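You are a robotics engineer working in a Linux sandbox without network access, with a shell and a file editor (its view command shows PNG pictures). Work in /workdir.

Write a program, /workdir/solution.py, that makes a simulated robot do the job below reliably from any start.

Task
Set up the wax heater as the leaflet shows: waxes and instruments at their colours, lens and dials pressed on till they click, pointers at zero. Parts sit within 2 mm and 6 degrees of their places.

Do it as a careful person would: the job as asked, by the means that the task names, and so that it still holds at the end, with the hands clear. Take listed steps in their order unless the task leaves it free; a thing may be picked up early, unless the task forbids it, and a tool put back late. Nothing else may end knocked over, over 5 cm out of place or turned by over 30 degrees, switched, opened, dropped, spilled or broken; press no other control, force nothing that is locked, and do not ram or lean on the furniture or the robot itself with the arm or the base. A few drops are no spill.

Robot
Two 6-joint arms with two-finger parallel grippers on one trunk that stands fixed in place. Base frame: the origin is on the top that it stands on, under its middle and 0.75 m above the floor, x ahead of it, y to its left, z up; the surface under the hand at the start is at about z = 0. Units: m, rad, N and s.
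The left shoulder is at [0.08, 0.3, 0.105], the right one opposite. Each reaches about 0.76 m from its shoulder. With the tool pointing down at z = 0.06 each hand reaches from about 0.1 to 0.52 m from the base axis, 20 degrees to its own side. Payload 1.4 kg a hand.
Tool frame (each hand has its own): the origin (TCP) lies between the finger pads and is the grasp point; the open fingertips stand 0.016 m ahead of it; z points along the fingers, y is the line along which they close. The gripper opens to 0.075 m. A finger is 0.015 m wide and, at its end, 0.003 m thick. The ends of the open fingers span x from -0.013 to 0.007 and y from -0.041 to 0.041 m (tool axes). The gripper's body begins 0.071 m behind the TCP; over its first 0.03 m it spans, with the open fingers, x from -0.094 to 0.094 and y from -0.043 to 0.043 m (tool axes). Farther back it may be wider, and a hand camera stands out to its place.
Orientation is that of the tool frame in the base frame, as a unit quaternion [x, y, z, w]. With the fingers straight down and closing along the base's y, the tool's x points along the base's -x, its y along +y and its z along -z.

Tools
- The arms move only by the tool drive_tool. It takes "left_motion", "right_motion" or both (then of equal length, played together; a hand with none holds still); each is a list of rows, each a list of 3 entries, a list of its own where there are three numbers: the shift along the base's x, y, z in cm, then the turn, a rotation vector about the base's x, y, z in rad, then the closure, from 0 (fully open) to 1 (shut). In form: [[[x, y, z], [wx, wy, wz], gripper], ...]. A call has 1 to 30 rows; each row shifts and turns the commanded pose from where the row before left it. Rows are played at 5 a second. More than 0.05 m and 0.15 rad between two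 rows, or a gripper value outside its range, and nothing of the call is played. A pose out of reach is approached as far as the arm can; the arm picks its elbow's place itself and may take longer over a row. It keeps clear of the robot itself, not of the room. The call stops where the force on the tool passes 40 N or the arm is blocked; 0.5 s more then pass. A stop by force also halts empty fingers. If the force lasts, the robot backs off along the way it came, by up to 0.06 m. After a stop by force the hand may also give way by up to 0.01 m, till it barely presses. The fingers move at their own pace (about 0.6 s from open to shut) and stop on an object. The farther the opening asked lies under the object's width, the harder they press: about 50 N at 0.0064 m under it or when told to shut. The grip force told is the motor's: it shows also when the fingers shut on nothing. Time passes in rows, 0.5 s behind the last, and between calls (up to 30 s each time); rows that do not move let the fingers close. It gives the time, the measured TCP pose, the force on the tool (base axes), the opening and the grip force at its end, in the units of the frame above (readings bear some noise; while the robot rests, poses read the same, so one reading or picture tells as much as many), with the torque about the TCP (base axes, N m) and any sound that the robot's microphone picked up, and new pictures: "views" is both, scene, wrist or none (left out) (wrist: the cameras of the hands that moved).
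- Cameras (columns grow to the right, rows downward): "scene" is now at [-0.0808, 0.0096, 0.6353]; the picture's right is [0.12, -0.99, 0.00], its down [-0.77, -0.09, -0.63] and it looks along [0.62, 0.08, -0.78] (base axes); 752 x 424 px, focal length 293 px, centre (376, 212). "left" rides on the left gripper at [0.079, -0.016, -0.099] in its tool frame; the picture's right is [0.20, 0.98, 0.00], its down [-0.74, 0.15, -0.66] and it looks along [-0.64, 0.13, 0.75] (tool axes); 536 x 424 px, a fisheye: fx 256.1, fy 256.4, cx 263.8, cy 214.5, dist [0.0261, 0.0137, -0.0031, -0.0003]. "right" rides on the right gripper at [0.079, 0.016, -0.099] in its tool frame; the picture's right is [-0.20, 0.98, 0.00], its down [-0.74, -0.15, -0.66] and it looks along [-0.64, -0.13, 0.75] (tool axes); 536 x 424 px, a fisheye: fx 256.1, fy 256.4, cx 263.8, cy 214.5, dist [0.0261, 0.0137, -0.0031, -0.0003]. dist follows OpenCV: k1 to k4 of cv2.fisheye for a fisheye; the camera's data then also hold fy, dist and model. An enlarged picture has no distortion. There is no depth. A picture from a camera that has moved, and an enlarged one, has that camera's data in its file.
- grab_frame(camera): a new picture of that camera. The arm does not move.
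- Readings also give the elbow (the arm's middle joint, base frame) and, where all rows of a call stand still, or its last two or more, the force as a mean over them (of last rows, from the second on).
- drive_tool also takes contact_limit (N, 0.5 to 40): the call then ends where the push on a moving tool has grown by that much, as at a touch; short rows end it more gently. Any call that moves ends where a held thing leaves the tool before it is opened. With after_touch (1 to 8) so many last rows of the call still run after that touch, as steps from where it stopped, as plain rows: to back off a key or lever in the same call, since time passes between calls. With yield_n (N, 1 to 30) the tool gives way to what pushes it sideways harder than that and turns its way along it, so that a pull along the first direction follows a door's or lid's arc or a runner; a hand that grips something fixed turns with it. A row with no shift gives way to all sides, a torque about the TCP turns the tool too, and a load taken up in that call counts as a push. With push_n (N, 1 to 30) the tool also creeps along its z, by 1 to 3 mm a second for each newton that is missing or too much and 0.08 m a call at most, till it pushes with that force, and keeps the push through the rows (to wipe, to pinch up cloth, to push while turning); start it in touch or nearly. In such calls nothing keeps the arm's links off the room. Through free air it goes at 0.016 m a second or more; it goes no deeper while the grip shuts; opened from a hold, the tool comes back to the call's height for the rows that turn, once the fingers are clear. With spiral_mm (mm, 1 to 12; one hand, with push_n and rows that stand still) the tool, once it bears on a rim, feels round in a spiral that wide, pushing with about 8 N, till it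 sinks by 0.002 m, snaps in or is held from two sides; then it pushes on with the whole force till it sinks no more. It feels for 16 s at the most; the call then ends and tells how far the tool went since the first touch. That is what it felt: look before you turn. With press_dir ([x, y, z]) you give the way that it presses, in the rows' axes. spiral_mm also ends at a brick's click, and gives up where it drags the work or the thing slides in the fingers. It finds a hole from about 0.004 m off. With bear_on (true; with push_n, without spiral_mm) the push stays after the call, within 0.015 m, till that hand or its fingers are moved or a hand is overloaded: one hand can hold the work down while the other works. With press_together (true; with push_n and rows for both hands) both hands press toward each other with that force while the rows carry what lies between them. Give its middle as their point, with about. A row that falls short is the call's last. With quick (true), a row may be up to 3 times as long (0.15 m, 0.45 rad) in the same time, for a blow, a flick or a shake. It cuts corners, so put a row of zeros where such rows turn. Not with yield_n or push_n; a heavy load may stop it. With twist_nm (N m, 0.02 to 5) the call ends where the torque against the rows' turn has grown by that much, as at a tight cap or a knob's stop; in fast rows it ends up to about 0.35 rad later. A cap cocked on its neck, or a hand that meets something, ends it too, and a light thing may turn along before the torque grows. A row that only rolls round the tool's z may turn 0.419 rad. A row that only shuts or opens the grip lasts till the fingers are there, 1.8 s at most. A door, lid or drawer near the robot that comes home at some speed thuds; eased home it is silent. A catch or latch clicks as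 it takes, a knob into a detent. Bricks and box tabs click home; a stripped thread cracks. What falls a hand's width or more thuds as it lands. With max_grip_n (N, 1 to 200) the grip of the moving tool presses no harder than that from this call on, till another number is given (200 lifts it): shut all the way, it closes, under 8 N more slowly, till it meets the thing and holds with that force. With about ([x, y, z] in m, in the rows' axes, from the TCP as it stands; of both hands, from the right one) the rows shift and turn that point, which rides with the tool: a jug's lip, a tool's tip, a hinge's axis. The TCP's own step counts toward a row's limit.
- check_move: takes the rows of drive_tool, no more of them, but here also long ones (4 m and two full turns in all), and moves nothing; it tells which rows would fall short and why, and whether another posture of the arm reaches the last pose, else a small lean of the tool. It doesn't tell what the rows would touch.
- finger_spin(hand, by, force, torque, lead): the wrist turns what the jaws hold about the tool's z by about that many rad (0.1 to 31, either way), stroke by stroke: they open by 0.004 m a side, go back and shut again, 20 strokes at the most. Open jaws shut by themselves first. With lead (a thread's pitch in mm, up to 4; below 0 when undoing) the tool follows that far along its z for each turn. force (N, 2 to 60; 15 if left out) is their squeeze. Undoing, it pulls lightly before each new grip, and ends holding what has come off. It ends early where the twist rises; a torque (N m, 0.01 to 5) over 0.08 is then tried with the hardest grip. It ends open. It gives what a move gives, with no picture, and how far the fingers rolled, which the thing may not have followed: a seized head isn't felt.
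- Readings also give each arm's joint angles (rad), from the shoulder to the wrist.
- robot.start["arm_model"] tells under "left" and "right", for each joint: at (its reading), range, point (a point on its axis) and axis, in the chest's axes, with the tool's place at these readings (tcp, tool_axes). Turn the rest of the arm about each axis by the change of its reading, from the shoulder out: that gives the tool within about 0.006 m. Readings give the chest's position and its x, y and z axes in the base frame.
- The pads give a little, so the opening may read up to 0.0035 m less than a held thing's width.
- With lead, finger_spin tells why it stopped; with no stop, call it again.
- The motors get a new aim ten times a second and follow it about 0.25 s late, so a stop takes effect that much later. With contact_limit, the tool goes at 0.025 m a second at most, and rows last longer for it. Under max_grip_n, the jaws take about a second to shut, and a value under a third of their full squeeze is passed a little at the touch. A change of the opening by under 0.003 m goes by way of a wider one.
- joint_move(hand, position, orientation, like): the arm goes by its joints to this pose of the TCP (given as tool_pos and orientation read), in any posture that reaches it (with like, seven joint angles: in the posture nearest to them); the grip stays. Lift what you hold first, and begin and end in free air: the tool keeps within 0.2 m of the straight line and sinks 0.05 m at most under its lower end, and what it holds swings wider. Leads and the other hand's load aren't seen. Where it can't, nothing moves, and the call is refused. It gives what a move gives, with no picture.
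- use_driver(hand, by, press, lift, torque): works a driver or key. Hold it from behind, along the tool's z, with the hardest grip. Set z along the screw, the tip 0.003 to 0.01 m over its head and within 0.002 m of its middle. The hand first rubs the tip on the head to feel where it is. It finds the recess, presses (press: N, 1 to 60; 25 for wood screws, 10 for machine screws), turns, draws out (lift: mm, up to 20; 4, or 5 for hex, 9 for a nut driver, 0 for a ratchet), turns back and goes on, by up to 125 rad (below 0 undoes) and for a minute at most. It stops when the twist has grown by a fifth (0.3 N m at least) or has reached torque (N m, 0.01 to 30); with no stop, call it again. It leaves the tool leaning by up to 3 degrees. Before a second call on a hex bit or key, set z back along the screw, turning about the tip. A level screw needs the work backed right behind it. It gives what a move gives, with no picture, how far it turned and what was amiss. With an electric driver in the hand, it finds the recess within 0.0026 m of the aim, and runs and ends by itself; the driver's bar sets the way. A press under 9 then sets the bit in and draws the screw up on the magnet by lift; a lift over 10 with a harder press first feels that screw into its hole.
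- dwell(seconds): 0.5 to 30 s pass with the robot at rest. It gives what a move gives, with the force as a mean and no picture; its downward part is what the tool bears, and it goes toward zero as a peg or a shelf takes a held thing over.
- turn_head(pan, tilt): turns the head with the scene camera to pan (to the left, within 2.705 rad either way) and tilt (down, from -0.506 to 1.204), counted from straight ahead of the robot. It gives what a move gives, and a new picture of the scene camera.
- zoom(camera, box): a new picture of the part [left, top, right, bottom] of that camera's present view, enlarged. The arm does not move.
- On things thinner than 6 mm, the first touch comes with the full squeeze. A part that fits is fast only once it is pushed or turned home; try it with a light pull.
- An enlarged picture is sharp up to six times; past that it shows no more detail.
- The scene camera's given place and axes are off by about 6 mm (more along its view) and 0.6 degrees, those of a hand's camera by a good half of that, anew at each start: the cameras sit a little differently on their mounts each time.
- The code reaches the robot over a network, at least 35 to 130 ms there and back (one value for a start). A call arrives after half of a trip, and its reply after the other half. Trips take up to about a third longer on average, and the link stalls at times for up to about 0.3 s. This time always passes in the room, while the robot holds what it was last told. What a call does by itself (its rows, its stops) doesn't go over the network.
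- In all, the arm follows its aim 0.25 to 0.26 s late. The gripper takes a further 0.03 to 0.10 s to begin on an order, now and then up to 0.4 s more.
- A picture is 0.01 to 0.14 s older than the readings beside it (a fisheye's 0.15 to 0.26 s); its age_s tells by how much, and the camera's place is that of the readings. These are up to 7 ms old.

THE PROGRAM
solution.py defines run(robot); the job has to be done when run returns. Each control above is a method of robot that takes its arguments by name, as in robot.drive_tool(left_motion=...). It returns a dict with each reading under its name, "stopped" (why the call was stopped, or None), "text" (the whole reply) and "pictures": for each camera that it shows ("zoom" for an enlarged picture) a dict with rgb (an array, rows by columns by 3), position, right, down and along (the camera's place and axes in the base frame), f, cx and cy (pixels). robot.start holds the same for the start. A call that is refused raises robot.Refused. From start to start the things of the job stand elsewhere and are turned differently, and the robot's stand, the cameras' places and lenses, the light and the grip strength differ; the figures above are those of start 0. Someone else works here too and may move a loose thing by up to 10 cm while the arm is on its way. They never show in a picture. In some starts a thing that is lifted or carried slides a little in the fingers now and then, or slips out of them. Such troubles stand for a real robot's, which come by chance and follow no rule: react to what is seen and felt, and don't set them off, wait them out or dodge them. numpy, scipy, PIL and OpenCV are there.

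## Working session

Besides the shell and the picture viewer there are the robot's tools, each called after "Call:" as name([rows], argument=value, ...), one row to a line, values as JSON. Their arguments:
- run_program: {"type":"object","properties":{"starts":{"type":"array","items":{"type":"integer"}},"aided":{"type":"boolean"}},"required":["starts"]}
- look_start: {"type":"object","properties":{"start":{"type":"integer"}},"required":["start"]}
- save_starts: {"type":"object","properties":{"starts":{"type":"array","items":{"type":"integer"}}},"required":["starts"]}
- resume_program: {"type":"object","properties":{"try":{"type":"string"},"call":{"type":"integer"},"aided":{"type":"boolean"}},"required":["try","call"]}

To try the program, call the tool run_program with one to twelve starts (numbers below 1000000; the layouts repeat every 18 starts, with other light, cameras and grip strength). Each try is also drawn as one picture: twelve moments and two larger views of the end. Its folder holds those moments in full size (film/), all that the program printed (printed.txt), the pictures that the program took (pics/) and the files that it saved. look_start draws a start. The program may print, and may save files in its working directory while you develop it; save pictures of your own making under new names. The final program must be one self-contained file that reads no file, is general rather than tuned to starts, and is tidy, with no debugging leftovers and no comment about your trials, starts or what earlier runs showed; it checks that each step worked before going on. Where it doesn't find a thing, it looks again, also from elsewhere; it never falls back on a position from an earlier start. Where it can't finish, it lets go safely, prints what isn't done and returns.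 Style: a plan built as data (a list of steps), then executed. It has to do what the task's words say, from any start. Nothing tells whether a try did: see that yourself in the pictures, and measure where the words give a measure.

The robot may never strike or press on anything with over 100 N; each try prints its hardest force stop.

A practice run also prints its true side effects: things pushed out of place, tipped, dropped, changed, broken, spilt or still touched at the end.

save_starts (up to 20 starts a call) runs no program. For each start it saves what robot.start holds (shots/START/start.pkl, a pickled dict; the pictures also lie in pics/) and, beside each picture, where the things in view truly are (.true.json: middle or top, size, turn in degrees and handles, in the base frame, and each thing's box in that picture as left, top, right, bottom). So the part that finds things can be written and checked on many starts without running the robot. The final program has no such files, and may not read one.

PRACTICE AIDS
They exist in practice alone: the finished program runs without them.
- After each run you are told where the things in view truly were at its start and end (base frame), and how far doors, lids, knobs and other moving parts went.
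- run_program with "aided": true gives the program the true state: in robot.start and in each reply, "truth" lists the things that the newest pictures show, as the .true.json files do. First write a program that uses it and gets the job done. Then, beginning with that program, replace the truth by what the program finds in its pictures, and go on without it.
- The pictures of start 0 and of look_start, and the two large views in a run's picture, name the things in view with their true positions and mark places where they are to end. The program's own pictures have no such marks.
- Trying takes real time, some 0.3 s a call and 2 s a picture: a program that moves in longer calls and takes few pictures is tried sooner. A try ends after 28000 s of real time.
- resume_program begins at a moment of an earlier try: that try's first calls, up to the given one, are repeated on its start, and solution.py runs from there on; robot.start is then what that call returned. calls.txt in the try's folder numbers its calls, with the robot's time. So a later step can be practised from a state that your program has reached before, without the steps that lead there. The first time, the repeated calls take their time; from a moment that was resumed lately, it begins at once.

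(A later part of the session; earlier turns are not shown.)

```bash
cd /workdir && cat src/sight.py src/arm.py src/dev.py
```

```text
# ---------------------------------------------------------------- looking
def in_axes(R, info):
    turn = np.kron(np.eye(2), R)
    return turn @ info @ turn.T


def fit_hold(view, kind, hold):
    """The best fit of a part that the fingers held at hold, and in which it may have slid or turned since."""
    doubt = np.diag(np.array([0.002, 0.0004, 0.002, 0.015, 0.02 if kind is LENS else 0.06, 0.015]) ** 2)
    doubt[3:, 3:] += np.outer(hold.up, hold.up) * 0.1 * kind.is_round
    fit, info, expected = Fit(view, kind.whole), in_axes(view.tool.R, np.linalg.inv(doubt)), view.tool @ hold
    scale = fit.scale(expected.p)

    def attempts(poses, reach, keep):
        found = sorted((fit.search(pose, info, reach * scale, 4) for pose in poses), key=lambda f: -f[1])
        starts = [pose for pose, _ in found[:keep]]
        starts = [pointed(view, pose) for pose in starts] if kind is DIAL else starts
        return [copy.copy(fit).run(pose, info, 0.001 * scale) for pose in starts]

    ray = unit(expected.p - view.p)
    best = max(attempts([expected], 0.003, 1) + attempts([expected.moved(ray * d) for d in (-0.002, 0.002)], 0.004, 2), key=lambda f: f.score)
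    if best.score < 0.72:
        pivot = Pose(Z * (TIP - 0.006))
        turns = np.arange(-5, 6) * 0.15 if kind is not LENS else [0]
        poses = [view.tool @ pivot.moved(Z * d, Y * a) @ pivot.inv @ hold for a in turns for d in (-0.004, 0, 0.004)]
        other = max(attempts(poses, 0.008, 8), key=lambda f: f.score)
        best = other if other.score > best.score + 0.06 else best
    return best


class Watcher(Mover):
    """Keeps the room's picture true. loss: where a part was last lost from sight or from the hand."""
    loss = None

    def start_up(self):
        def lifted(arm):
            d = arm.tool().p - foot(arm.hand)
            return [arm.solve(polar(arm.hand, 0.3, np.arctan2(d[1], d[0]), 0.2, 0.44)), arm.solve(polar(arm.hand, 0.25, 0, 0.28, 0.8)), self.parked(arm)]

        self.check(self.link.drive({arm: lifted(arm) for arm in self.arms}))
        for closure in (0.8, 0.0):
            for arm in self.arms:
                arm.closure = closure
            self.link.drive({arm: [arm.motors(arm.command)] for arm in self.arms}, rest=2)
            for arm in self.arms:
                arm.find_fingers()
        self.survey()
        for arm in self.arms:
            self.calibrate(arm)
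        self.sweep(STOCK)

    def survey(self):
        """Looks over the table with the head's camera."""
        self.park()
        room, tiles = self.room, []
        whole = View(self.link.call('turn_head', pan=0.0, tilt=1.1)['pictures']['scene'])
        size = np.array(whole.rgb.shape[1::-1])
        for centre in [(u, v) for v in (-0.235, 0.215) for u in (-0.76, 0, 0.76)]:
            box = np.clip([whole.c + whole.f * (centre + s * size / 1800) for s in (-1, 1)], 0, size)
            tiles.append(View(self.link.call('zoom', camera='scene', box=box.ravel().tolist())['pictures']['zoom']))
        view, arms = stitch(tiles, 900), [b for arm in self.arms for b in bones(arm.hand, arm.motors() + arm.zero)]
        if not chart_room(view, room, arms):
            raise Trouble('the heater is not in sight')
        found = find_loose(view, room, room.unfitted(), arms, 0.001, (0.36, 0.0), (0.38, 0.9), self.loss is not None)
        for part in found:
            part.is_surveyed = True
        for part in room.loose:
            part.score = min(part.score, SURE)
        room.loose = distinct(found + room.loose, room.unfitted(), view.p)
        room.holders = room.holders or [Solid(Pose([*p.pose.p[:2], MAT]), (0.009, 0.009, 0.018), True) for p in found if p.kind in INSTRUMENTS]
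        say('survey', room.heater.p * 1000, ' '.join('%s:%.2f(%.0f,%.0f,%.1f)' % (p.kind.name[:4], p.score, *p.middle[:2] * 1000, p.pose.up[2]) for p in room.loose))

    def look_at(self, point, arms=None):
        """Takes a hand to where its camera sees point well; gives that arm."""
        options = [(cost - (arm is self.busy), arm, tools[i]) for arm in arms or self.arms
                   for tools, costs in [viewpoints(arm, point, self.room, 8)] for i, cost in enumerate(costs)]
        for _, arm, tool in sorted(options, key=lambda option: option[0]):
            if self.allows(arm, raised(tool, -0.005)):
                self.travel(arm, arm.solve(tool))
                return arm
        raise Trouble('no way to see it')

    def sweep(self, kinds):
        """Searches with the hands' cameras for missing parts of these kinds, first where the head's camera cannot see."""
        room = self.room
        points = np.array([(x, y, 0.01) for x in np.arange(-0.02, 0.66, 0.02) for y in np.arange(-0.8, 0.8, 0.02)])
        screens = BASES + [heater_body(room.heater)] + room.fitted(room.heater)
        is_open = np.min([s.distance(points) for s in BASES + room.sides + room.leaflet], 0) > 0.01
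        points = points[is_open & (np.min([np.linalg.norm(points - foot(hand), axis=1) for hand in SIDE], 0) < 0.64)]
        on_deck = heater_body(room.heater).distance(points) < 0
        need = 0.1 + np.any([s.hides(points, room.eye.p, 0.012) for s in screens + BASE_PLATES], 0) * ~on_deck
        if self.loss is not None:
            need += 2 * np.exp(-np.linalg.norm((points - self.loss)[:, :2], axis=1) / 0.08)
        points[on_deck, 2] += DECK
        apart = np.linalg.norm(points[:, None] - points, axis=2)
        for _ in range(20):
            wanted = {kind: n for kind, n in room.missing().items() if n > 0}
            if not wanted.keys() & set(kinds) or not need.any():
                return
            i = ((apart < 0.09) @ need * (0.5 + (need > 0))).argmax()
            need[apart[i] < 0.03] = 0
            try:
                arm = self.look_at(points[i])
            except Trouble:
                need[apart[i] < 0.09] = 0
                continue
            view = arm.picture(points[i], 0.14)
            known = [s for part in room.loose for s in part.solids()]
            found = find_loose(view, room, wanted, known, 0.002, points[i, :2], (0.16, 0.16), self.loss is not None)
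            room.loose += [part for part in found if part.score > SURE]
            need[(apart[i] < 0.13) & view.shows(points, view.project(points)) & ~np.any([s.hides(points, view.p) for s in screens], 0)] = 0
            say('sweep', points[i] * 1000, ' '.join('%s:%.2f(%.0f,%.0f,%.1f)' % (p.kind.name[:4], p.score, *p.middle[:2] * 1000, p.pose.up[2]) for p in found))

    def see_heater(self, arm, point, reach=0.01, is_datum=False):
        """The heater's pose as this arm's camera finds it, with the picture."""
        room = self.room
        view = arm.picture(point, 0.13 if is_datum else 0.1)
        for solid in self.held.part.kind.solids(view.tool @ self.held.hold) if self.held else ():
            view.paint(view.mask, solid.corners(), 3)
        fit = refind_heater(view, room, reach)
        if fit.score < 0.55:
            wide = refind_heater(view, room, 0.11)
            fit = wide if wide.score > fit.score + 0.1 else fit
        say('  heater', fit.score, fit.seen, fit.pose.minus(room.heater) * 1000)
        keep('fit', arm.hand, -1, fit.pose, Pose(view.p, view.R), fit.score)
        if fit.score < 0.4 or fit.pose.up[2] < 0.98:
            raise Trouble('the heater is not where it was')
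        if is_datum:
            return arm.learn(fit, room.heater, spread(0.0002, 0.001), True), view
        heater = arm.learn(fit, flat(fit.pose), spread((1, 1, 0.0003), (0.002, 0.002, 1)))
        room.heater = flat(heater)
        return heater, view

    def calibrate(self, arm):
        """Looks at the heater from the stations that tell most of how the arm truly stands."""
        deck, known = self.room.heater @ (Z * DECK), np.eye(6) / 0.05 ** 2
        tools, costs = viewpoints(arm, deck, self.room, 150)
        gains = [J.T @ spread(0.001, 0.004) @ J / (1 + 0.3 * (cost - costs[0])) ** 2
                 for q, cost in zip(arm.solve(tools), costs) for J in [jacobian(arm.hand, q, deck)]]
        for _ in range(5):
            i = np.argmax([np.linalg.slogdet(known + gain)[1] for gain in gains]) if arm.sightings else 0
            gain, gains[i] = gains[i], 0 * gains[i]
            try:
                self.travel(arm, arm.solve(tools[i]))
                heater, view = self.see_heater(arm, deck, 0.02 if arm.sightings else 0.06, True)
            except Trouble:
                tools, gains = tools[1:], gains[1:]
                continue
            known += gain
            cream = heater @ np.array([(x, y, DECK) for x in (-0.09, -0.05, 0.09) for y in (-0.064, -0.044, 0.04)])
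            arm.cast = np.median(chroma_of(sample(view.blurred(2), view.project(cream)[None])[0]), 0) - CREAM_CHROMA
        say('calibrated', arm.hand, arm.zero * 1000, arm.datum * 1000, arm.cast)

    def locate(self, arm, part):
        """Finds the part anew in the hand's camera; tells how far it is from where it was thought to be."""
        kind, room, before = part.kind, self.room, part.pose
        view = arm.picture(part.middle, 0.03 + kind.radius)
        screens = [heater_body(room.heater)] * int(part.middle[2] < DECK) + BASES + room.fitted(room.heater)
        screens += [s for other in room.loose if other is not part for s in other.solids()]
        fit = fit_resting(view, kind, [before], 0.025, room, screens, 0.003)
        if fit.score < 0.8 or kind in PLUGS + [LENS]:
            point = fit.pose @ kind.middle if fit.score > 0.4 else part.middle
            others = [find_at(view, kind, point, room, screens, upright, 0.003) for upright in (True, False)]
            fit = max([fit] + [f for f in others if f.score > fit.score + 0.02], key=lambda f: f.score)
        say('  locate', kind.name, fit.score, (fit.pose @ kind.middle - part.middle) * 1000, fit.pose.up[2], fit.is_level)
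        keep('locate', arm.hand, list(STOCK).index(kind), fit.pose, Pose(view.p, view.R), fit.score)
        if fit.score < 0.5:
            room.loose.remove(part)
            room.ghosts.append(part)
            self.loss = part.middle
            raise Trouble(f'no {kind.name} where it was seen')
        middle = fit.pose @ kind.middle
        part.pose, part.score = fit.pose, fit.score
        if fit.is_level:
            across = 0.004 if part.is_surveyed and np.linalg.norm(middle - before @ kind.middle) < 0.015 else 1
            known = kind.resting(before @ kind.middle if across < 1 else middle, kind.settled(fit.pose.R), room.level(middle))
            pose = arm.learn(fit, known, spread((across, across, 0.001), (0.02, 0.02, 1)))
            part.pose = kind.resting(pose @ kind.middle, kind.settled(pose.R), (pose @ kind.hull)[:, 2].min())
        part.is_surveyed = False
        keep('located', arm.hand, list(STOCK).index(kind), part.pose)
        return np.linalg.norm(part.middle - before @ kind.middle) + 0.04 * np.linalg.norm(part.pose.minus(before)[3:])

    def see_hold(self):
        """Finds how the part sits in the hand."""
        move = self.held
        arm, kind = move.arm, move.part.kind
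        if not self.holds():
            raise Trouble(f'the {kind.name} is not in the hand')
        view = arm.picture(arm.tool() @ move.hold @ kind.middle, 0.008 + kind.radius)
        fit = fit_hold(view, kind, move.hold)
        hold = view.tool.inv @ fit.pose
        say('  hold', fit.score, hold.minus(move.hold) * 1000, arm.reading('grip_width') * 1000)
        keep('hold', arm.hand, list(STOCK).index(kind), hold, Pose(view.p, view.R), view.tool, fit.score, move.hold)
        if fit.score > 0.4:
            move.hold = hold

    def is_seated(self, arm, step, heater):
        """Whether the hand's camera shows the step's part at its seat."""
        kind, seat = step.kind, heater @ step.seat
        view = arm.picture(seat @ kind.middle, 0.012 + kind.radius)
        if kind in PLUGS:
            top = seat @ np.vstack([circle(Z * kind.height, r, 16, 0)[:, :3] for r in (0.003, 0.007, 0.01)])
            rim = seat.inv @ (top + (view.p - top) * (0.01 / (view.p - top)[:, 2:]))
            top = top[(np.hypot(rim[:, 0], rim[:, 1]) < 0.014) & view.shows(top, view.project(top))]
            share = has_colour(chroma_of(sample(view.blurred(2), view.project(top)[None])[0]) - view.cast, kind.colour, 0.6).mean() if len(top) else 1
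            say('  seated', step.name, len(top), share)
            return share > 0.4
        screens = [heater_body(heater.moved(-Z * 0.0005))] + [s for s in self.room.fitted(heater, step) if s.distance(seat @ kind.middle) > 0.02]
        fit = fit_part(view, kind, [seat], 0.002, spread(0.002, 0.05), screens)
        off = (seat.inv @ fit.pose).minus(Pose(Z * 0))
        say('  seated', step.name, fit.score, fit.seen, off * 1000)
        keep('inspect', arm.hand, list(STOCK).index(kind), seat, Pose(view.p, view.R), fit.pose)
        return fit.score > 0.4


# ---------------------------------------------------------------- the arms
OPENING, TIP = 0.075, 0.016
STIFFNESS = np.array([80, 80, 80, 10, 10, 10])


def jacobian(hand, q, point):
    shoulder, elbow, wrist, centre, _, R = chain(hand, q)
    s = SIDE[hand]
    turned = rot(-s * Z * q[0])
    roll = turned @ rot(Y * (q[1] + q[2] + q[3] - np.pi))[:, 0]
    axes = np.array([-s * Z, *[turned[:, 1]] * 3, s * roll, -s * R[:, 2]])
    return np.vstack([np.cross(axes, point - np.array([foot(hand), shoulder, elbow, wrist, centre, centre])).T, axes.T])


def fused(given, sightings):
    """The pose that agrees best with several sightings of it, and its information matrix."""
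    info = sum(weight for _, weight in sightings)
    step = np.linalg.solve(info, sum(weight @ pose.minus(given) for pose, weight in sightings))
    return given.moved(step[:3], step[3:]), info


class Arm:
    """One arm. Its joints' zeros and its camera's seat are estimated from what the camera sees."""

    def __init__(self, link, hand):
        self.link, self.hand = link, hand
        self.zero, self.datum, self.sightings = np.zeros(6), np.zeros(3), []
        self.closure, self.cast = 0.0, np.zeros(2)
        self.command, self.rests = self.read(), 2
        self.lens = View(link.last['pictures'][hand])
        self.given_mount = self.mount = self.read().inv @ Pose(self.lens.p, self.lens.R)
        self.mount_prior = (self.given_mount, spread(0.004, 0.005))

    def reading(self, name):
        return self.link.last[f'{self.hand}_{name}']

    def read(self):
        return Pose(self.reading('tool_pos'), Rotation.from_quat(self.reading('orientation')).as_matrix())

    def motors(self, read=None):
        q = ik(self.hand, read or self.read())
        return np.delete(self.reading('joint angles'), 2) if np.isnan(q).any() else q

    def tool(self, read=None):
        """Where the tool truly is."""
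        return fk(self.hand, self.motors(read) + self.zero)

    def solve(self, pose):
        """The motor angles that truly put the tool at pose."""
        return ik(self.hand, pose) - self.zero

    def rows(self, path, pace):
        """Rows from the present command along a path of motor angles; pace is the longest step."""
        poses, q = [], self.motors(self.command)
        for goal in path:
            probe = [fk(self.hand, q + (goal - q) * t) for t in np.linspace(0, 1, 7)]
            steps = np.array([b.minus(a) for a, b in zip(probe, probe[1:])])
            need = np.maximum(np.linalg.norm(steps[:, :3], axis=1) / pace, np.linalg.norm(steps[:, 3:], axis=1) / 0.13)
            n = max(1, int(np.ceil(need.max() * 6)))
            poses += [fk(self.hand, q + (goal - q) * k / n) for k in range(1, n + 1)]
            q = goal
        steps = [b.minus(a) for a, b in zip([self.command] + poses, poses)]
        return [[(d[:3] * 100).tolist(), d[3:].tolist(), self.closure] for d in steps], poses[-1]

    def follow(self, path, pace=0.04, rest=0, **options):
        """Drives along a path of motor angles; tells why it was stopped, if it was."""
        return self.link.drive({self: path}, pace, rest, **options)

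    def rest(self):
        """Takes in that the arm stands free where it was told to: after a stop, its command is known only roughly."""
        self.rests += 1
        self.command = self.command.moved(*np.split(self.read().minus(self.command) / self.rests, 2))

    def pushing(self, motors, point, force):
        """The command under which the arm, held at these motor angles, pushes with that force at that point."""
        return motors + jacobian(self.hand, motors + self.zero, point)[:3].T @ force / STIFFNESS

    def reaches(self, tools):
        """Whether the robot's guard against hitting itself lets the tool go through these poses."""
        start, goals = self.motors(self.command), self.solve(tools)
        poses = [self.command] + [fk(self.hand, q) for q in [*np.linspace(start, goals[0], 5)[1:-1], *goals]]
        rows = [[(d[:3] * 100).tolist(), d[3:].tolist(), self.closure] for d in (b.minus(a) for a, b in zip(poses, poses[1:]))]
        short = re.search(r'fall short: row ([\d, ]+)', self.link.call('check_move', **{self.hand + '_motion': rows})['text'])
        return not short or max(map(int, re.findall(r'\d+', short[1]))) < 4

    def picture(self, point, radius):
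        """A view of the hand's camera at its true place, enlarged around a ball, with the fingers masked."""
        view = self.link.zoom(self.hand, self.lens, (self.tool() @ self.mount).inv @ point, radius)
        view.read = Pose(view.p, view.R) @ self.given_mount.inv
        self.place(view)
        view.mask, view.cast = view.blank(), self.cast
        for finger in Fingers(self.reading('grip_width')).both:
            view.paint(view.mask, view.tool @ finger.rings.reshape(-1, 3), 2 + 0.006 * view.f[0])
        return view

    def place(self, view):
        view.tool = self.tool(view.read)
        eye = view.tool @ self.mount
        view.p, view.R = eye.p, eye.R

    def find_fingers(self):
        """Learns from a picture of the fingers where the camera sits on the hand."""
        view, origin = self.picture(self.tool() @ (Z * 0.005), 0.05), Pose(Z * 0)
        view.p, view.R, view.mask = self.mount.p, self.mount.R, None
        fit = Fit(view, Fingers(self.reading('grip_width'))).near([origin], 0.012, spread(0.005, 0.002))
        if fit.score > 0.45:
            self.mount_prior = fused(self.mount, [self.mount_prior, fit.sighting(origin, spread(0.0003, 1.0))])
            self.mount = self.mount_prior[0]
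        say('fingers', self.hand, fit.score, self.mount.minus(self.given_mount) * 1000)
        return fit.score > 0.45

    def learn(self, fit, known, doubt, is_datum=False):
        """Takes in that the fitted thing is at known, to within doubt; gives where it now appears to be.
        All datum sightings are of one thing, whose place on the table is estimated along with the arm."""
        view = fit.view
        eye, info = fit.sighting(known, doubt)
        seen = Pose(view.p, view.R).inv @ fit.pose
        datum = np.array([[*X, 0, 0, 0], [*Y, 0, 0, 0], [*np.cross(Z, eye.p - known.p), *Z]]).T * is_datum
        self.sightings.append((self.motors(view.read), eye, info - info @ np.linalg.solve(info + spread(0.0007, 0.003), info), datum))
        keep('sighting', self.hand, self.sightings[-1], self.mount_prior)
        seat, seat_info = self.mount_prior
        for turn in range(4):
            H = np.diag(1 / np.array([0.05] * 6 + [1] * 6 + [0.0015, 0.0015, 0.005]) ** 2)
            H[6:12, 6:12] = seat_info
            g = -H @ np.concatenate([self.zero, self.mount.minus(seat), self.datum])
            for q, eye, weight, datum in self.sightings:
                tool = fk(self.hand, q + self.zero)
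                camera = tool @ self.mount
                J = np.hstack([jacobian(self.hand, q + self.zero, camera.p), np.kron(np.eye(2), tool.R), -datum])
                miss = eye.minus(camera) + datum @ self.datum
                weight = weight / (1 + (miss @ weight @ miss / 20 if turn else 0))
                H += J.T @ weight @ J
                g += J.T @ weight @ miss
            d = np.linalg.solve(H, g)
            self.zero, self.mount, self.datum = self.zero + d[:6], self.mount.moved(d[6:9], d[9:12]), self.datum + d[12:]
        self.place(view)
        return Pose(view.p, view.R) @ seen


class Link:
    """The robot's controls, with the newest readings."""

    def __init__(self, robot):
        self.robot, self.last, self.heard = robot, robot.start, ''

    def call(self, name, **arguments):
        reply = getattr(self.robot, name)(**arguments)
        if 'left_tool_pos' in reply:
            self.last = reply
        return reply

    def drive(self, paths, pace=0.04, rest=0, **options):
        rows, ends = {}, {}
        for arm, path in paths.items():
            rows[arm], ends[arm] = arm.rows(path, pace)
        n = max(len(r) for r in rows.values()) + rest
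        for arm in rows:
            rows[arm] += [[[0, 0, 0], [0, 0, 0], arm.closure]] * (n - len(rows[arm]))
        self.heard = ''
        for i in range(0, n, 30):
            reply = self.call('drive_tool', **{arm.hand + '_motion': r[i:i + 30] for arm, r in rows.items()}, **options)
            self.heard += reply['text']
            stopped = reply['stopped'] or ('out of reach' if 'out of reach' in reply['text'] else None)
            if stopped:
                for arm in rows:
                    arm.command, arm.rests = arm.read(), 0
                return stopped
        for arm in rows:
            arm.command = ends[arm]
        return None

    def zoom(self, camera, whole, local, radius):
        """An enlarged view around a ball given in the camera's own axes."""
        half = np.tan(np.arcsin(min(0.85, radius / np.linalg.norm(local))))
        across = unit(np.cross(Y, local))
        ring = unit(local) + half * np.array([across, -across, np.cross(unit(local), across), np.cross(across, unit(local))])
        px = whole.pixels(ring) + 0.5
        size = whole.rgb.shape[1::-1]
        low, high = np.clip(px.min(0), 0, np.subtract(size, 20)), np.clip(px.max(0), 20, size)
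        box = [float(v) for v in (*low, *np.maximum(high, low + 20))]
        return View(self.call('zoom', camera=camera, box=box)['pictures']['zoom'])

# ---- development logging (not part of the final program)
import pickle, time as _time
class Logged:
    def __init__(s, robot):
        s._r = robot; s.start = robot.start; s.Refused = robot.Refused; s.log = [('start', {}, s._strip(robot.start))]; s.n = 0
    def _strip(s, r):
        o = {k: v for k, v in r.items() if k != 'pictures'}
        o['pictures'] = {c: {k: v for k, v in p.items() if k != 'rgb'} for c, p in (r.get('pictures') or {}).items()}
        return o
    def __getattr__(s, name):
        def call(**kw):
            s.n += 1
            try:
                r = getattr(s._r, name)(**kw)
            except s.Refused as e:
                s.log.append((name, kw, {'refused': str(e), 'pictures': {}})); raise
            s.log.append((name, kw, s._strip(r)))
            return r
        return call
    def dump(s):
        pickle.dump(s.log, open('log.pkl', 'wb'))
np.set_printoptions(precision=1,suppress=True,linewidth=200,legacy='1.25')
_OUT=open('out.txt','w'); _KEPT=[]; _LOG=[None]
def say(*a): print('[%d]'%_LOG[0].n,*['%.3g'%x if isinstance(x,(float,np.floating)) else x for x in a],file=_OUT,flush=True)
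def _plain(x):
    if isinstance(x,Pose): return ('Pose',x.p,x.R)
    return tuple(_plain(y) for y in x) if isinstance(x,(list,tuple)) else x
def keep(*a): _KEPT.append((_LOG[0].n,)+_plain(a))
def _dev(go):
    def run(robot):
        robot=_LOG[0]=Logged(robot); t=_time.process_time()
        try: go(robot)
        except Exception:
            import traceback; say(traceback.format_exc())
        finally:
            say('cpu',_time.process_time()-t); robot.dump(); pickle.dump(_KEPT,open('kept.pkl','wb'))
    return run
run=_dev(run)
```

```bash
cd /workdir && cat src/plan.py src/space.py src/parts.py
```

```text
# ---------------------------------------------------------------- planning
RISE, GAP, RELAY_COST = 0.05, 0.005, 5.0
LEANS = np.radians(np.arange(-170, 181, 10))
ACROSS_HEIGHT = rot(X * np.pi / 2)
# Holds: the point (x, z) of the part between the pads, how far behind the fingertips it lies and the width held, in mm; a cost.
HOLDS = {'pot': ((0, 34, 5, 36, 1.5), (0, 31.5, 5, 36, 0.5), (0, 31, 7, 36, 0.3), (0, 24, 8, 36, 0)),
         'plug': ((0, 23, 4.5, 27, 0.3), (0, 22, 4, 27, 0.3), (0, 21, 5, 27, 0.3), (0, 14, 7, 27, 0)),
         'lid': ((0, 16, 4.5, 14, 0), (0, 17.5, 4.5, 14, 0.5), (0, 19, 4.5, 14, 1.5), (0, 6.5, 4, 39, 4)),
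         'lens': ((0, 6.5, 4, 16, 0), (0, 7.5, 4, 16, 1), (0, 8.5, 4, 16, 2.5)),
         'dial': ((0, 8, 5, 25, 0), (0, 10, 5, 25, 0.6), (0, 12, 5, 25, 2)),
         'stand': ((0, 18, 8, 22, 0), (0, 23, 6, 22, 0.6), (18, 18, 8, 22, 0.6), (-18, 18, 8, 22, 0.6), (40, 16, 8, 22, 2), (-40, 16, 8, 22, 2),
                   (18, 14, 7, 28, 0.6), (-18, 14, 7, 28, 0.6), (40, 14, 7, 30, 1), (-40, 14, 7, 30, 1)),
         'instrument': ((0, 44, 10, 9, 0.3), (0, 52, 10, 9, 0), (0, 62, 10, 9, 0.3), (0, 50, 2.5, 9, 3))}


def tightness(gap):
    return np.where(gap > 0.0008, 6 * np.exp(-np.maximum(gap, 0) / 0.002), np.inf)


def way_out(tools):
    """The direction in which the hand leaves a grasp: upward, but square to the line on which it closes."""
    way = Z - tools.R[..., 1] * tools.R[..., 2, 1:2]
    return way / np.linalg.norm(way, axis=-1, keepdims=True)


def raised(tools, height):
    return Pose(tools.p + way_out(tools) * height, tools.R)


class Grips:
    """The ways to hold a kind of part: tool poses in the part's axes, by hold, lean and spin."""

    def __init__(self, kind):
        spins = np.arange(24) * np.pi / 12 if kind.is_round else (0, np.pi)
        axes = np.array([[tool_axes(spin, lean) for spin in spins] for lean in LEANS])
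        tools, costs = [], []
        for x, z, bite, width, cost in HOLDS[kind.name]:
            R = ACROSS_HEIGHT @ axes if kind is STAND and width > 22 else axes
            tools.append(Pose(np.array([x, 0, z]) / 1000 - R[..., 2] * (TIP - bite / 1000), R))
            balls = hand_balls('left', width / 1000 + 0.02)
            points = tools[-1] @ balls[:, :3]
            costs.append(cost + tightness(np.min([(s.distance(points) - balls[:, 3]).min(-1) for s in kind.pieces], 0)))
        self.tools, self.cost = stack(tools), np.array(costs)
        if kind in PLUGS:
            flipped = Pose(Z * kind.height, rot(X * np.pi)) @ self.tools
            self.tools = Pose(np.concatenate([self.tools.p, flipped.p], 2), np.concatenate([self.tools.R, flipped.R], 2))
            self.cost = np.tile(self.cost, 2)
        self.width = np.array([hold[3] / 1000 for hold in HOLDS[kind.name]])


GRIPS = functools.lru_cache(None)(Grips)


def rise_of(kind):
    """How far the hand must rise from a grasp to be clear of the part."""
    return 0.08 if kind in INSTRUMENTS else RISE


def efforts(arm, tools, width, solids, slack=0.0, give=0.0):
    """How awkward it is to come down on each of these tool poses and leave again.
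    The last slack metres are not gone; give is by how much a way may be tighter than usual."""
    cost = np.full(len(tools.p), np.inf)
    down, roll = -tools.up[:, 2], tools.R[:, 2, 1]
    rows = np.flatnonzero((down > 0.45 - 40 * give) & (np.abs(roll) < 0.6))
    margin = np.minimum(*(joint_margin(arm.solve(raised(tools[rows], h))) for h in (slack, slack + RISE)))
    rows, margin = (a[margin > 0.05 - 20 * give] for a in (rows, margin))
    cost[rows] = (np.arccos(np.minimum(down[rows], 1)) / 0.55) ** 2 + (roll[rows] / 0.5) ** 2 + 6 * np.exp(-margin / 0.08)
    balls = hand_balls(arm.hand, width + 2 * GAP)
    for height, spare in ((0, 0), (0.02, 0.001), (RISE, 0.006))[:3 if solids else 1]:
        cost[rows] += tightness(clearance(raised(tools[rows], slack + height), balls, solids, 0.02) - spare + give)
        rows = rows[np.isfinite(cost[rows])]
    return cost


def effort_table(arms, kind, pose, solids, slack=0.0):
    """The efforts of all grips of a part at pose, by arm, hold, lean and spin."""
    grips = GRIPS(kind)
    table = np.full((len(arms), *grips.cost.shape), np.inf)
    for width in set(grips.width):
        chosen = (grips.width == width)[:, None, None] & np.isfinite(grips.cost) & (grips.tools.up @ pose.R[2] < -0.45)
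        for i, arm in enumerate(arms):
            table[i][chosen] = efforts(arm, pose @ grips.tools[chosen], width, solids, slack)
    return table


def free_spots(room, part, near):
    """Level places with room around them, for setting a part down."""
    points = np.array([(x, y, 0.0) for x in np.arange(0.14, 0.47, 0.02) for y in np.arange(-0.56, 0.57, 0.02)])
    radius = part.kind.radius
    things = [s for s in room.solids(part) if s not in room.mats]
    free = np.min([s.distance(points + Z * 0.01) for s in things], 0) - radius
    even = np.min([np.abs(np.abs(m.pose.inv @ points)[:, :2].max(1) - m.half[0]) for m in room.mats], 0) > radius + 0.008
    merit = np.where(even & (free > 0.02), np.minimum(free, 0.07) - 0.15 * np.linalg.norm(points - near, axis=1), -np.inf)
    spots = []
    while np.isfinite(merit.max()) and len(spots) < 14:
        spots.append(points[merit.argmax()])
        merit[np.linalg.norm(points - spots[-1], axis=1) < 0.075] = -np.inf
    return spots


def rests(room, part, near):
    """Poses in which a part could be set down on its way."""
    kind, turns = part.kind, [rot(Z * a) for a in np.arange(12) * np.pi / 6]
    attitudes = [] if kind in INSTRUMENTS else turns if kind in (DIAL, STAND) else turns[:1]
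    if part.pose.up[2] < 0.7 or kind in INSTRUMENTS:
        tipped = [rot(Y * np.radians(a)) for a in kind.rests if a % 180] + [ACROSS_HEIGHT, ACROSS_HEIGHT.T] * (kind is STAND)
        attitudes = attitudes + [R @ T for R in turns for T in tipped]
    return [kind.resting(spot, R, room.level(spot)) for spot in free_spots(room, part, near) for R in attitudes]


class Move:
    """One carry of a part by one arm: hold is the part's pose in the tool, goal its pose where it is put."""

    def __init__(self, cost, arm, part, hold, width, goal, is_last):
        self.cost, self.arm, self.part, self.hold, self.width, self.goal, self.is_last = cost, arm, part, hold, width, goal, is_last


def plan_move(arms, room, part, seat, slack, may_relay, allows):
    """The first move of the easiest way to bring part to seat, by way of rests on the table if need be; or None.
    allows(arm, tool) has the last word on the grasp."""
    kind, solids, grips = part.kind, room.solids(part), GRIPS(part.kind)
    poses = [seat] + (rests(room, part, (part.pose.p + seat.p) * [0.3, 0.5, 0]) if may_relay else [])
    first = effort_table(arms, kind, part.pose, solids) + grips.cost
    tables = [effort_table(arms, kind, seat, solids, slack)] + [effort_table(arms, kind, pose, []) for pose in poses[1:]]
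    checked, tips = {0}, ((0, 0.0), (1, 0.5), (-1, 0.5), (2, 1.5), (-2, 1.5))

    def any_spin(n):
        return kind is not STAND and (kind is not DIAL or poses[n].up[2] < 0.7)

    def reduced(n):
        return tables[n].min(3, keepdims=True) if any_spin(n) else tables[n]

    def put_cost(n):
        steady = n > 0 and (poses[n].up[2] > 0.9 or kind.is_round)
        return np.min([np.roll(reduced(n), -k, 2) + c for k, c in tips[:5 if steady else 1]], 0)

    shape = first.shape if kind in (DIAL, STAND) else (*first.shape[:3], 1)
    picks, puts = (np.array([np.broadcast_to(f(n), shape) for n in range(len(poses))], np.float32) for f in (reduced, put_cost))
    while True:
        left = np.where(np.arange(len(poses)), np.inf, 0.0)
        for _ in range(4):
            onward = (puts + left[:, None, None, None, None]).min(0)
            totals = (picks + (onward + grips.cost[..., :shape[3]])).reshape(len(poses), -1)
            left[1:] = totals[1:].min(1) + RELAY_COST
        index = np.unravel_index((first + onward).argmin(), first.shape)
        cost = (first + onward)[index]
        if not np.isfinite(cost):
            return None
        path, at = [], (*index[:3], index[3] % shape[3])
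        while len(path) < 5 and path[-1:] != [0]:
            path.append(int((puts[(slice(None), *at)] + left).argmin()))
            at = np.unravel_index(totals[path[-1]].argmin(), shape)
        if checked.issuperset(path):
            if allows(arms[index[0]], part.pose @ grips.tools[index[1:]]):
                break
            first[index[0], index[1], index[2], index[3]] = np.inf
            first[index[0], :, max(index[2] - 1, 0):index[2] + 2, max(index[3] - 1, 0):index[3] + 2] += 0.5
        for n in set(path) - checked:
            tables[n] = effort_table(arms, kind, poses[n], solids)
            picks[n], puts[n] = reduced(n), put_cost(n)
            checked.add(n)
    (a, h, lean, spin), n = index, path[0]
    lean_there = min(tips[:5 if n else 1], key=lambda t: np.broadcast_to(reduced(n), first.shape)[a, h, (lean + t[0]) % 36, spin] + t[1])[0]
    lean_there = (lean + lean_there * (n > 0 and (poses[n].up[2] > 0.9 or kind.is_round))) % 36
    spin_there = tables[n][a, h, lean_there].argmin() if any_spin(n) else spin
    hold = grips.tools[h, lean, spin].inv
    goal = poses[n] @ grips.tools[h, lean_there, spin_there] @ hold
    if n:
        goal = kind.resting(goal @ kind.middle, goal.R, room.level(poses[n] @ kind.middle))
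    return Move(cost, arms[a], part, hold, grips.width[h], goal, n == 0)


def route(arm, goal, balls, solids):
    """Motor angles that lead to goal (motor angles too) along the shortest way that keeps clear of the solids."""
    start = arm.motors()
    home = ik(arm.hand, Pose(foot(arm.hand) + [0.24, 0, 0.24], tool_axes(0, 0.5)))

    def vias(q):
        lifted = [q - [0, min(back, q[1] - LOW[1] - 0.1), 0, 0, 0, 0] for back in (0, 0.1, 0.22, 0.45)]
        return lifted + [q + t * (home - q) * [0, 1, 1, 1, 1, 0] for t in (0.3, 0.6, 1)]

    def length(path):
        return (np.abs(np.diff(path, axis=0)) @ [1, 1, 0.7, 0.2, 0.2, 0.1]).sum()

    best = (np.inf, None)
    for path in sorted(([start, a, b, goal] for a in vias(start) for b in vias(goal)), key=length):
        steps = [a + (b - a) * t for a, b in zip(path, path[1:]) for t in np.arange(0, 1, 1 / (1 + int(length([a, b]) / 0.04)))]
        tools = stack([fk(arm.hand, q + arm.zero) for q in steps + [goal]])
        gap = clearance(tools, balls, solids)
        wanted = np.min([gap[i] + 0.25 * np.linalg.norm(tools.p - tools.p[i], axis=1) for i in (0, -1)], 0)
        best = min(best, ((np.minimum(wanted, 0.027) - gap).max(), path), key=lambda b: b[0])
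        if best[0] < 0.002:
            break
    return [b for a, b in zip(best[1], best[1][1:]) if np.abs(a - b).max() > 1e-9] or [goal]


GAZE = unit((-0.36, 0, 0.93))


def polar(hand, radius, azimuth, height, tilt, spin=0.0):
    return Pose(foot(hand) + [radius * np.cos(azimuth), radius * np.sin(azimuth), height], tool_axes(azimuth, tilt) @ rot(-Z * spin))


@functools.lru_cache(None)
def stations(hand):
    """Tool poses in free air from which to look at the table."""
    return stack([polar(hand, r, -SIDE[hand] * a, h, tilt, spin) for r in (0.16, 0.23, 0.3, 0.37, 0.44) for a in np.arange(-2, 1.9, 0.15)
                  for h in (0.14, 0.21) for tilt in (-0.2, 0.1, 0.4) for spin in (0, -0.8, 0.8, -1.5, 1.5)])


def viewpoints(arm, point, room, most):
    """The stations from which the arm's camera sees point best, with their costs."""
    tools = stations(arm.hand)
    eyes = (tools @ arm.mount).p
    far = np.linalg.norm(point - eyes, axis=1)
    sight = (point - eyes) / far[:, None]
    cost = (1 - (sight * (tools.R @ GAZE)).sum(1)) / 0.03 + (1 + sight[:, 2]) / 0.1 + ((far - 0.22) / 0.1) ** 2
    for solid in BASES + room.leaflet + [heater_body(room.heater)]:
        cost[solid.hides(point + Z * 0.01, eyes)] += 10
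    rows = np.argsort(np.where(joint_margin(arm.solve(tools)) > 0.08, cost, np.inf))[:3 * most]
    rows = rows[clearance(tools[rows], hand_balls(arm.hand, OPENING), room.solids(), 0.04) > 0.03][:most]
    return tools[rows], cost[rows]


# ---------------------------------------------------------------- free space
def beam(a, b, half):
    along = unit(b - a)
    across = unit(np.cross(along, Z + 1e-3 * X))
    return Solid(Pose((a + b) / 2, np.column_stack([along, across, np.cross(along, across)])), (np.linalg.norm(b - a) / 2 + half, half, half))


def bones(hand, q):
    """An arm's bulk, without its base."""
    shoulder, elbow, wrist, centre, tcp, R = chain(hand, q)
    tool = Pose(tcp, R)
    return [beam(shoulder, elbow, 0.034), beam(elbow, wrist, 0.04), beam(wrist, centre, 0.036), Solid(Pose(elbow), (0.055,) * 3),
            Solid(tool @ Pose((-0.04, 0, -0.06)), (0.06, 0.05, 0.08)), beam(tool @ (0, 0, -0.125), tool @ (0.095, -0.019 * SIDE[hand], -0.114), 0.022)]


BASES = [Solid(Pose(foot(hand) + Z * 0.06), (0.052, 0.052, 0.085), True) for hand in SIDE]
BASES += [Solid(Pose((0.015, 0, 0)), (0.052, 0.052, 0.05), True)]
POST = beam(np.array([0.015, 0, 0.05]), np.array([-0.2, 0, 0.6]), 0.02)
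BASE_PLATES = [Solid(Pose(foot(hand)), (0.036, 0.1, 0.003)) for hand in SIDE]

FINGER = np.array([(x, y, z, r) for z, x0, x1, n, y, r in (
    (14.7, -4.7, 5.2, 3, 1.3, 1.3), (10, -8.3, 5, 4, 1.9, 1.9), (4, -13, 4.5, 4, 2.6, 2.5), (-3, -19, 4, 5, 3.4, 3), (-11, -26, 4, 5, 4.2, 3.6),
    (-20, -35, 3, 5, 6, 5.5), (-30, -44, 1, 5, 8.3, 7.5), (-41, -53, 0, 4, 11.3, 10), (-56, -86, -2, 6, 14, 13)) for x in np.linspace(x0, x1, n)]) / 1000
BODY = np.array([(x, y, -79, 19) for x in (-86, -58, -31, -3) for y in (-28, 0, 28)] + [(-44, 0, -110, 34), (-44, 0, -140, 36), (-44, 0, -180, 50)]
                + [(x, -0.2 * x, -120, 15) for x in (10, 35, 60)] + [(95, -19, -114, 22)]) / 1000


def hand_balls(hand, opening):
    """The gripper as balls in the tool's axes: rows of middle and radius."""
    finger = FINGER + [0, opening / 2, 0, 0]
    return np.vstack([finger, finger * [1, -1, 1, 1], BODY * [1, SIDE[hand], 1, 1]])


def clearance(tools, balls, solids, most=0.03, table=True):
    """How far the balls stay from the solids and the table, at each of these tool poses."""
    points = tools @ balls[:, :3]
    least = np.minimum((points[..., 2] - balls[:, 3]).min(-1) + (not table), most)
    middle = balls[:, :3].mean(0)
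    reach = (np.linalg.norm(balls[:, :3] - middle, axis=1) + balls[:, 3]).max() + most
    middles, low = (tools @ middle[None])[:, 0], (points[..., 2] - balls[:, 3]).min(0, initial=1.0)
    for solid in solids:
        rows = np.flatnonzero((solid.distance(middles) < reach) & (least > -0.003))
        used = np.flatnonzero(low < solid.corners()[:, 2].max() + most)
        if len(rows) and len(used):
            least[rows] = np.minimum(least[rows], (solid.distance(points[rows[:, None], used]) - balls[used, 3]).min(-1))
    return least


TRIM = [Solid(Pose((0, FRAME_Y, DECK)), (0.0586, 0.0157, 0.005)), Solid(Pose(STUB), (0.0045, 0.0045, 0.006), True)]
TRIM += [Solid(Pose(p), (0.003, 0.003, 0.009), True) for p in SHAFTS]


class Room:
    """What stands on the table. done: the steps whose parts sit on the heater; ghosts: finds that proved false."""

    def __init__(self):
        self.heater, self.eye = None, None
        self.mats, self.sides, self.leaflet, self.holders = [], [], [], []
        self.loose, self.done, self.ghosts = [], [], []

    def level(self, point):
        """The height of what lies under a point."""
        under = [s for s in self.mats + BASE_PLATES + [heater_body(self.heater)] if s.distance(point * [1, 1, 0] + Z * 0.001) < 0]
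        return max([s.pose.p[2] + s.half[2] for s in under], default=0.0)

    def fitted(self, heater, without=None):
        """The solids of the parts that sit on a heater at that pose."""
        return [s for step in self.done if step is not without for s in step.kind.solids(heater @ step.seat)]

    def heater_shape(self):
        return HeaterShape(self.fitted(Pose(Z * 0)))

    def unfitted(self):
        return {kind: n - sum(step.kind is kind for step in self.done) for kind, n in STOCK.items()}

    def missing(self):
        return {kind: n - sum(part.kind is kind for part in self.loose) for kind, n in self.unfitted().items()}

    def solids(self, without=None):
        heater = [heater_body(self.heater)] + [Solid(self.heater @ s.pose, s.half, s.is_round) for s in TRIM] + self.fitted(self.heater)
        parts = [s for part in self.loose if part is not without for s in part.solids()]
        return BASES + BASE_PLATES + [POST] + self.mats + self.sides + self.leaflet + self.holders + heater + parts


# ---------------------------------------------------------------- the parts
MAT = 0.008


class Kind:
    """What is known of a kind of part. Its origin is the middle of its underside; sizes are in mm.
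    bulk: stacked pieces (from, to, half length[, half width]); blot: the size of its patch of colour;
    rests: the turns about y, in degrees, in which it can lie."""

    def __init__(self, name, colour, shape, bulk, blot, rests, whole=None):
        self.name, self.colour, self.shape, self.whole = name, colour, shape, whole or shape
        self.blot, self.rests = blot / 1000, rests
        self.pieces = [Solid(Pose(Z * (a + b) / 2000), np.array([r[0], r[-1], (b - a) / 2]) / 1000, len(r) == 1)
                       for a, b, *r in bulk]
        self.hull = np.vstack([piece.corners() for piece in self.pieces])
        self.height = self.hull[:, 2].max()
        self.middle = Z * self.height * (0.65 if name == 'lid' else 0.5)
        self.radius = np.linalg.norm(self.hull - self.middle, axis=1).max()
        self.is_round = self.pieces[0].is_round

    def solids(self, pose):
        return [Solid(pose @ piece.pose, piece.half, piece.is_round) for piece in self.pieces]

    def resting(self, point, R, level):
        """The pose with these axes whose middle is over point and that just touches the level."""
        return Pose([*(point - R @ self.middle)[:2], level - (self.hull @ R[2]).min()], R)

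    def settled(self, R):
        """The axes nearest to R in which the part lies flat."""
        ups = [np.array([np.sin(a), 0, np.cos(a)]) for a in np.radians(self.rests)]
        if self.is_round:
            ups = [rot(Z * np.arctan2(R[2, 1], R[2, 0])) @ up for up in ups]
        else:
            ups += [Y, -Y]
        up = R @ max(ups, key=lambda up: up @ R[2])
        return rot(np.cross(up, Z) / np.sinc(np.arccos(min(up[2], 1)) / np.pi)) @ R

    def attitudes(self, upright):
        """The ways in which it may stand, upright or nearly so, or else lie."""
        turns = [rot(Z * a) for a in np.arange(12 if self.is_round else 24) * np.pi / (6 if self.is_round else 12)]
        if not self.is_round:
            return turns if upright else [R @ rot(np.array(v) * np.pi / 2) for v in (X, Y, -Y, 2 * X) for R in turns]
        if upright:
            return [np.eye(3)] + [R @ rot(Y * 0.36) @ R.T for R in turns[::2] if self.name != 'instrument']
        if self.name == 'instrument':
            turns += [R @ rot(Z * np.pi / 12) for R in turns]
        return [R @ rot(Y * np.radians(a)) for a in self.rests[1:] for R in turns[:1 if a == 180 else None]]


def handle(colour, start):
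    return Turned([(0, 0, SKIP, 0), (3.5, 0, start, 0), (4.5, 1, start, 0), (4.5, 26, MARKED, 0), (4.5, 71.5, MARKED, 0),
                   (2.7, 78, MARKED, 0), (0, 78, SKIP, 0)], hue_tone(CHROMA[colour]), 0.0008)


POT = Kind('pot', 'steel', Turned([(0, 0, PLAIN, 0), (16.5, 0, PLAIN, 0), (18, 1.6, CREASE, 0), (18, 38, PLAIN, 2), (16.45, 38, CREASE, 2),
                                   (15.5, 37, SKIP, 1), (15.5, 2, SKIP, 0), (0, 2, SKIP, 0)]), [(0, 38, 18)], 30, (0, 90, 180))
PLUGS = [Kind('plug', c, Turned([(0, 0, MARKED, 0), (12.4, 0, MARKED, 1), (13.5, 1.1, MARKED, 1), (13.5, 24.9, MARKED, 1), (12.4, 26, MARKED, 1),
                                 (0, 26, SKIP, 0)], hue_tone(CHROMA[c])), [(0, 26, 13.5)], 24, (0, 90)) for c in WAXES]
LID = Kind('lid', 'dark', LidShape(), [(0, 6, 15.1), (6, 8.5, 19.5), (8.5, 23, 7.5)], 14, (0, 129, 180))
LENS = Kind('lens', 'amber', Turned([(0, 0, MARKED, 0), (8, 0, MARKED, 0)]
                                    + [(8 * np.cos(a), 9.2 + 4.8 * np.sin(a), MARKED, 0) for a in np.linspace(0, np.pi / 2, 7)],
                                    hue_tone(CHROMA['amber'], 5), 0.0007), [(0, 14, 8)], 14, (0, 90, 180))
DIAL = Kind('dial', 'dark', DialShape(), [(0, 16, 13)], 22, (0, 90, 180))
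STAND = Kind('stand', 'dark', StandShape(), [(0, 30, 54, 11)], 30, (0, 90, 180, 270))
INSTRUMENTS = [Kind('instrument', c, handle(c, SKIP), [(0, 108, 4.5)], 10, (0, 90), handle(c, MARKED)) for c in HANDLES]
STOCK = {STAND: 1, **{k: 1 for k in PLUGS + INSTRUMENTS}, LENS: 1, DIAL: 2, LID: 4, POT: 4}


class Part:
    def __init__(self, kind, pose, score=1.0, is_surveyed=False):
        self.kind, self.pose, self.score, self.is_surveyed = kind, pose, score, is_surveyed

    @property
    def middle(self):
        return self.pose @ self.kind.middle

    def solids(self):
        return self.kind.solids(self.pose)
```

Call:
run_program(starts=[2], aided=true)

```text
start 2: the program ran to its end; ended at 3387 s after 2289 calls; force stops 0; side effects: none; picture: runs/013_start2/film.png
truly, at the start (base frame, m): wax heater middle [0.333, -0.142, 0.028], turned -96.0 degrees; steel wax pot middle [0.349, 0.133, 0.027], turned -100.0 degrees; red wax plug middle [0.165, 0.291, 0.013], turned -168.0 degrees; clear pot lid middle [0.158, -0.127, 0.012], turned -59.0 degrees; steel wax pot middle [0.152, 0.185, 0.019], turned 106.0 degrees; pink wax plug middle [0.2, 0.079, 0.013], turned 91.0 degrees; clear pot lid middle [0.323, 0.056, 0.02], turned -18.0 degrees; steel wax pot middle [0.282, 0.227, 0.027], turned -81.0 degrees; blue wax plug middle [0.462, -0.111, 0.013], turned -37.0 degrees; clear pot lid middle [0.395, 0.327, 0.012], turned 29.0 degrees; steel wax pot middle [0.416, 0.085, 0.027], turned -53.0 degrees; green wax plug middle [0.077, 0.028, 0.013], turned -56.0 degrees; clear pot lid middle [0.543, 0.231, 0.012], turned -11.0 degrees; instrument stand middle [0.186, -0.489, 0.015], turned -83.0 degrees; orange waxing instrument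 middle [0.455, -0.41, 0.062], turned -90.0 degrees; purple waxing instrument middle [0.455, -0.48, 0.062], turned -90.0 degrees
truly, at the end (base frame, m): wax heater middle [0.33, -0.146, 0.028], turned -93.0 degrees; steel wax pot middle [0.334, -0.12, 0.043], turned -168.0 degrees; clear pot lid middle [0.334, -0.119, 0.068], turned 135.0 degrees; steel wax pot middle [0.329, -0.223, 0.043], turned 45.0 degrees; clear pot lid middle [0.337, -0.068, 0.068], turned -19.0 degrees; steel wax pot middle [0.331, -0.171, 0.043], turned -171.0 degrees; blue wax plug middle [0.333, -0.17, 0.041], turned -39.0 degrees; clear pot lid middle [0.332, -0.171, 0.068], turned 12.0 degrees; steel wax pot middle [0.336, -0.068, 0.043], turned -84.0 degrees; clear pot lid middle [0.329, -0.223, 0.068], turned -58.0 degrees; instrument stand middle [0.382, -0.147, 0.061], turned -93.0 degrees; orange waxing instrument middle [0.384, -0.111, 0.106], turned -42.0 degrees; purple waxing instrument middle [0.455, -0.48, 0.062], turned -90.0 degrees; teal waxing instrument middle [0.365, -0.408, 0.013], turned 7.0 degrees; heater dial middle [0.201, -0.238, 0.008], turned -92.0 degrees; heater dial middle [0.261, -0.523, 0.016], turned -29.0 degrees
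```

```bash
cd /workdir && wc runs/013_start2/out.txt && grep -n -E "STEP|TROUBLE|NOT DONE|Trace|cpu|calibrated|fingers|survey|sweep" runs/013_start2/out.txt | cut -c1-330 | head -120
```

```text
  1918  18842 102977 runs/013_start2/out.txt
1:[3] fingers left 0.869 [-0.6 -2.  -3.4  0.2 -0.5  0.3]
2:[4] fingers right 0.866 [-0.8  2.2  2.9 -0.4  0.2 -0.3]
3:[6] fingers left 0.861 [-0.9 -2.  -2.9  0.2 -0.5  0.3]
4:[7] fingers right 0.856 [-0.9  2.2  3.  -0.4  0.2 -0.3]
5:[14] survey [ 333.2 -141.9    0. ] stan:0.84(187,-490,1.0) lens:0.97(181,-279,1.0) inst:0.96(455,-480,1.0) inst:0.95(454,-409,1.0) inst:0.93(454,-340,1.0) dial:0.93(262,-524,1.0) plug:0.92(165,290,1.0) dial:0.89(191,-330,1.0) pot:0.88(152,184,1.0) plug:0.87(462,-111,1.0) pot:0.84(282,227,1.0) plug:0.82(200,79,-0.0) pot:0.81(34
11:[24] calibrated left [ 41.  -15.   12.6 -48.4  55.9   8.2] [ 0.6 -0.6 -1. ] [ 0.  -0.1]
17:[35] calibrated right [-8.6 12.4 -8.9 25.4 20.4 94.7] [-1.2  0.8 -4.5] [ 0. -0.]
18:[35] STEP pot in the red well 73.3
41:[63] STEP pot in the pink well 122
65:[92] STEP pot in the blue well 164
69:[103] TROUBLE out of reach
94:[135] STEP pot in the green well 234
97:[142] TROUBLE out of reach
121:[173] STEP red wax in its pot 293
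142:[204] STEP pink wax in its pot 340
172:[251] STEP blue wax in its pot 426
194:[279] STEP green wax in its pot 462
216:[310] STEP lid on the red wax 504
234:[332] STEP lid on the pink wax 537
252:[358] STEP lid on the blue wax 573
275:[386] STEP lid on the green wax 623
297:[412] STEP lens on the lamp 666
469:[610] TROUBLE no lens where it was seen
470:[618] survey [ 330.2 -139.9    0. ] stan:0.84(187,-490,1.0) inst:0.96(455,-480,1.0) inst:0.95(454,-409,1.0) inst:0.93(454,-339,1.0) dial:0.92(262,-524,1.0) dial:0.90(191,-330,1.0) lens:0.79(206,-133,0.9)
481:[633] TROUBLE the hand is held up
483:[636] TROUBLE out of reach
620:[808] NOT DONE lens on the lamp
621:[808] STEP left dial at zero 1.22e+03
1139:[1415] NOT DONE left dial at zero
1140:[1415] STEP right dial at zero 2.08e+03
1324:[1615] TROUBLE out of reach
1769:[2129] NOT DONE right dial at zero
1770:[2129] STEP stand in its frame 3.1e+03
1773:[2132] TROUBLE no stand where it was seen
1774:[2140] survey [ 328.2 -145.3    0. ] stan:0.81(206,-425,1.0) inst:0.96(455,-480,1.0) inst:0.95(454,-409,1.0) dial:0.92(262,-524,1.0) inst:0.92(454,-339,1.0) lens:0.91(186,-184,1.0) dial:0.87(201,-238,1.0)
1800:[2170] STEP orange instrument in its ring 3.18e+03
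1824:[2199] STEP purple instrument in its ring 3.23e+03
1827:[2202] TROUBLE no instrument where it was seen
1828:[2210] survey [ 328.2 -145.2    0. ] inst:0.95(520,-536,0.0) inst:0.92(454,-339,1.0) dial:0.92(262,-524,1.0) lens:0.91(186,-183,1.0) dial:0.87(201,-238,1.0)
1829:[2210] TROUBLE no way to reach it
1830:[2210] TROUBLE no way to reach it
1831:[2210] TROUBLE no way to reach it
1832:[2210] TROUBLE no way to reach it
1833:[2210] TROUBLE no way to reach it
1834:[2210] TROUBLE no way to reach it
1835:[2210] TROUBLE no way to reach it
1836:[2210] NOT DONE purple instrument in its ring
1837:[2210] STEP teal instrument in its ring 3.24e+03
1852:[2229] TROUBLE the seat is elsewhere
1911:[2288] TROUBLE no way to reach it
1912:[2288] TROUBLE no way to reach it
1913:[2288] TROUBLE no way to reach it
1914:[2288] TROUBLE no way to reach it
1915:[2288] TROUBLE no way to reach it
1916:[2288] TROUBLE no way to reach it
1917:[2288] NOT DONE teal instrument in its ring
1918:[2289] cpu 400
```

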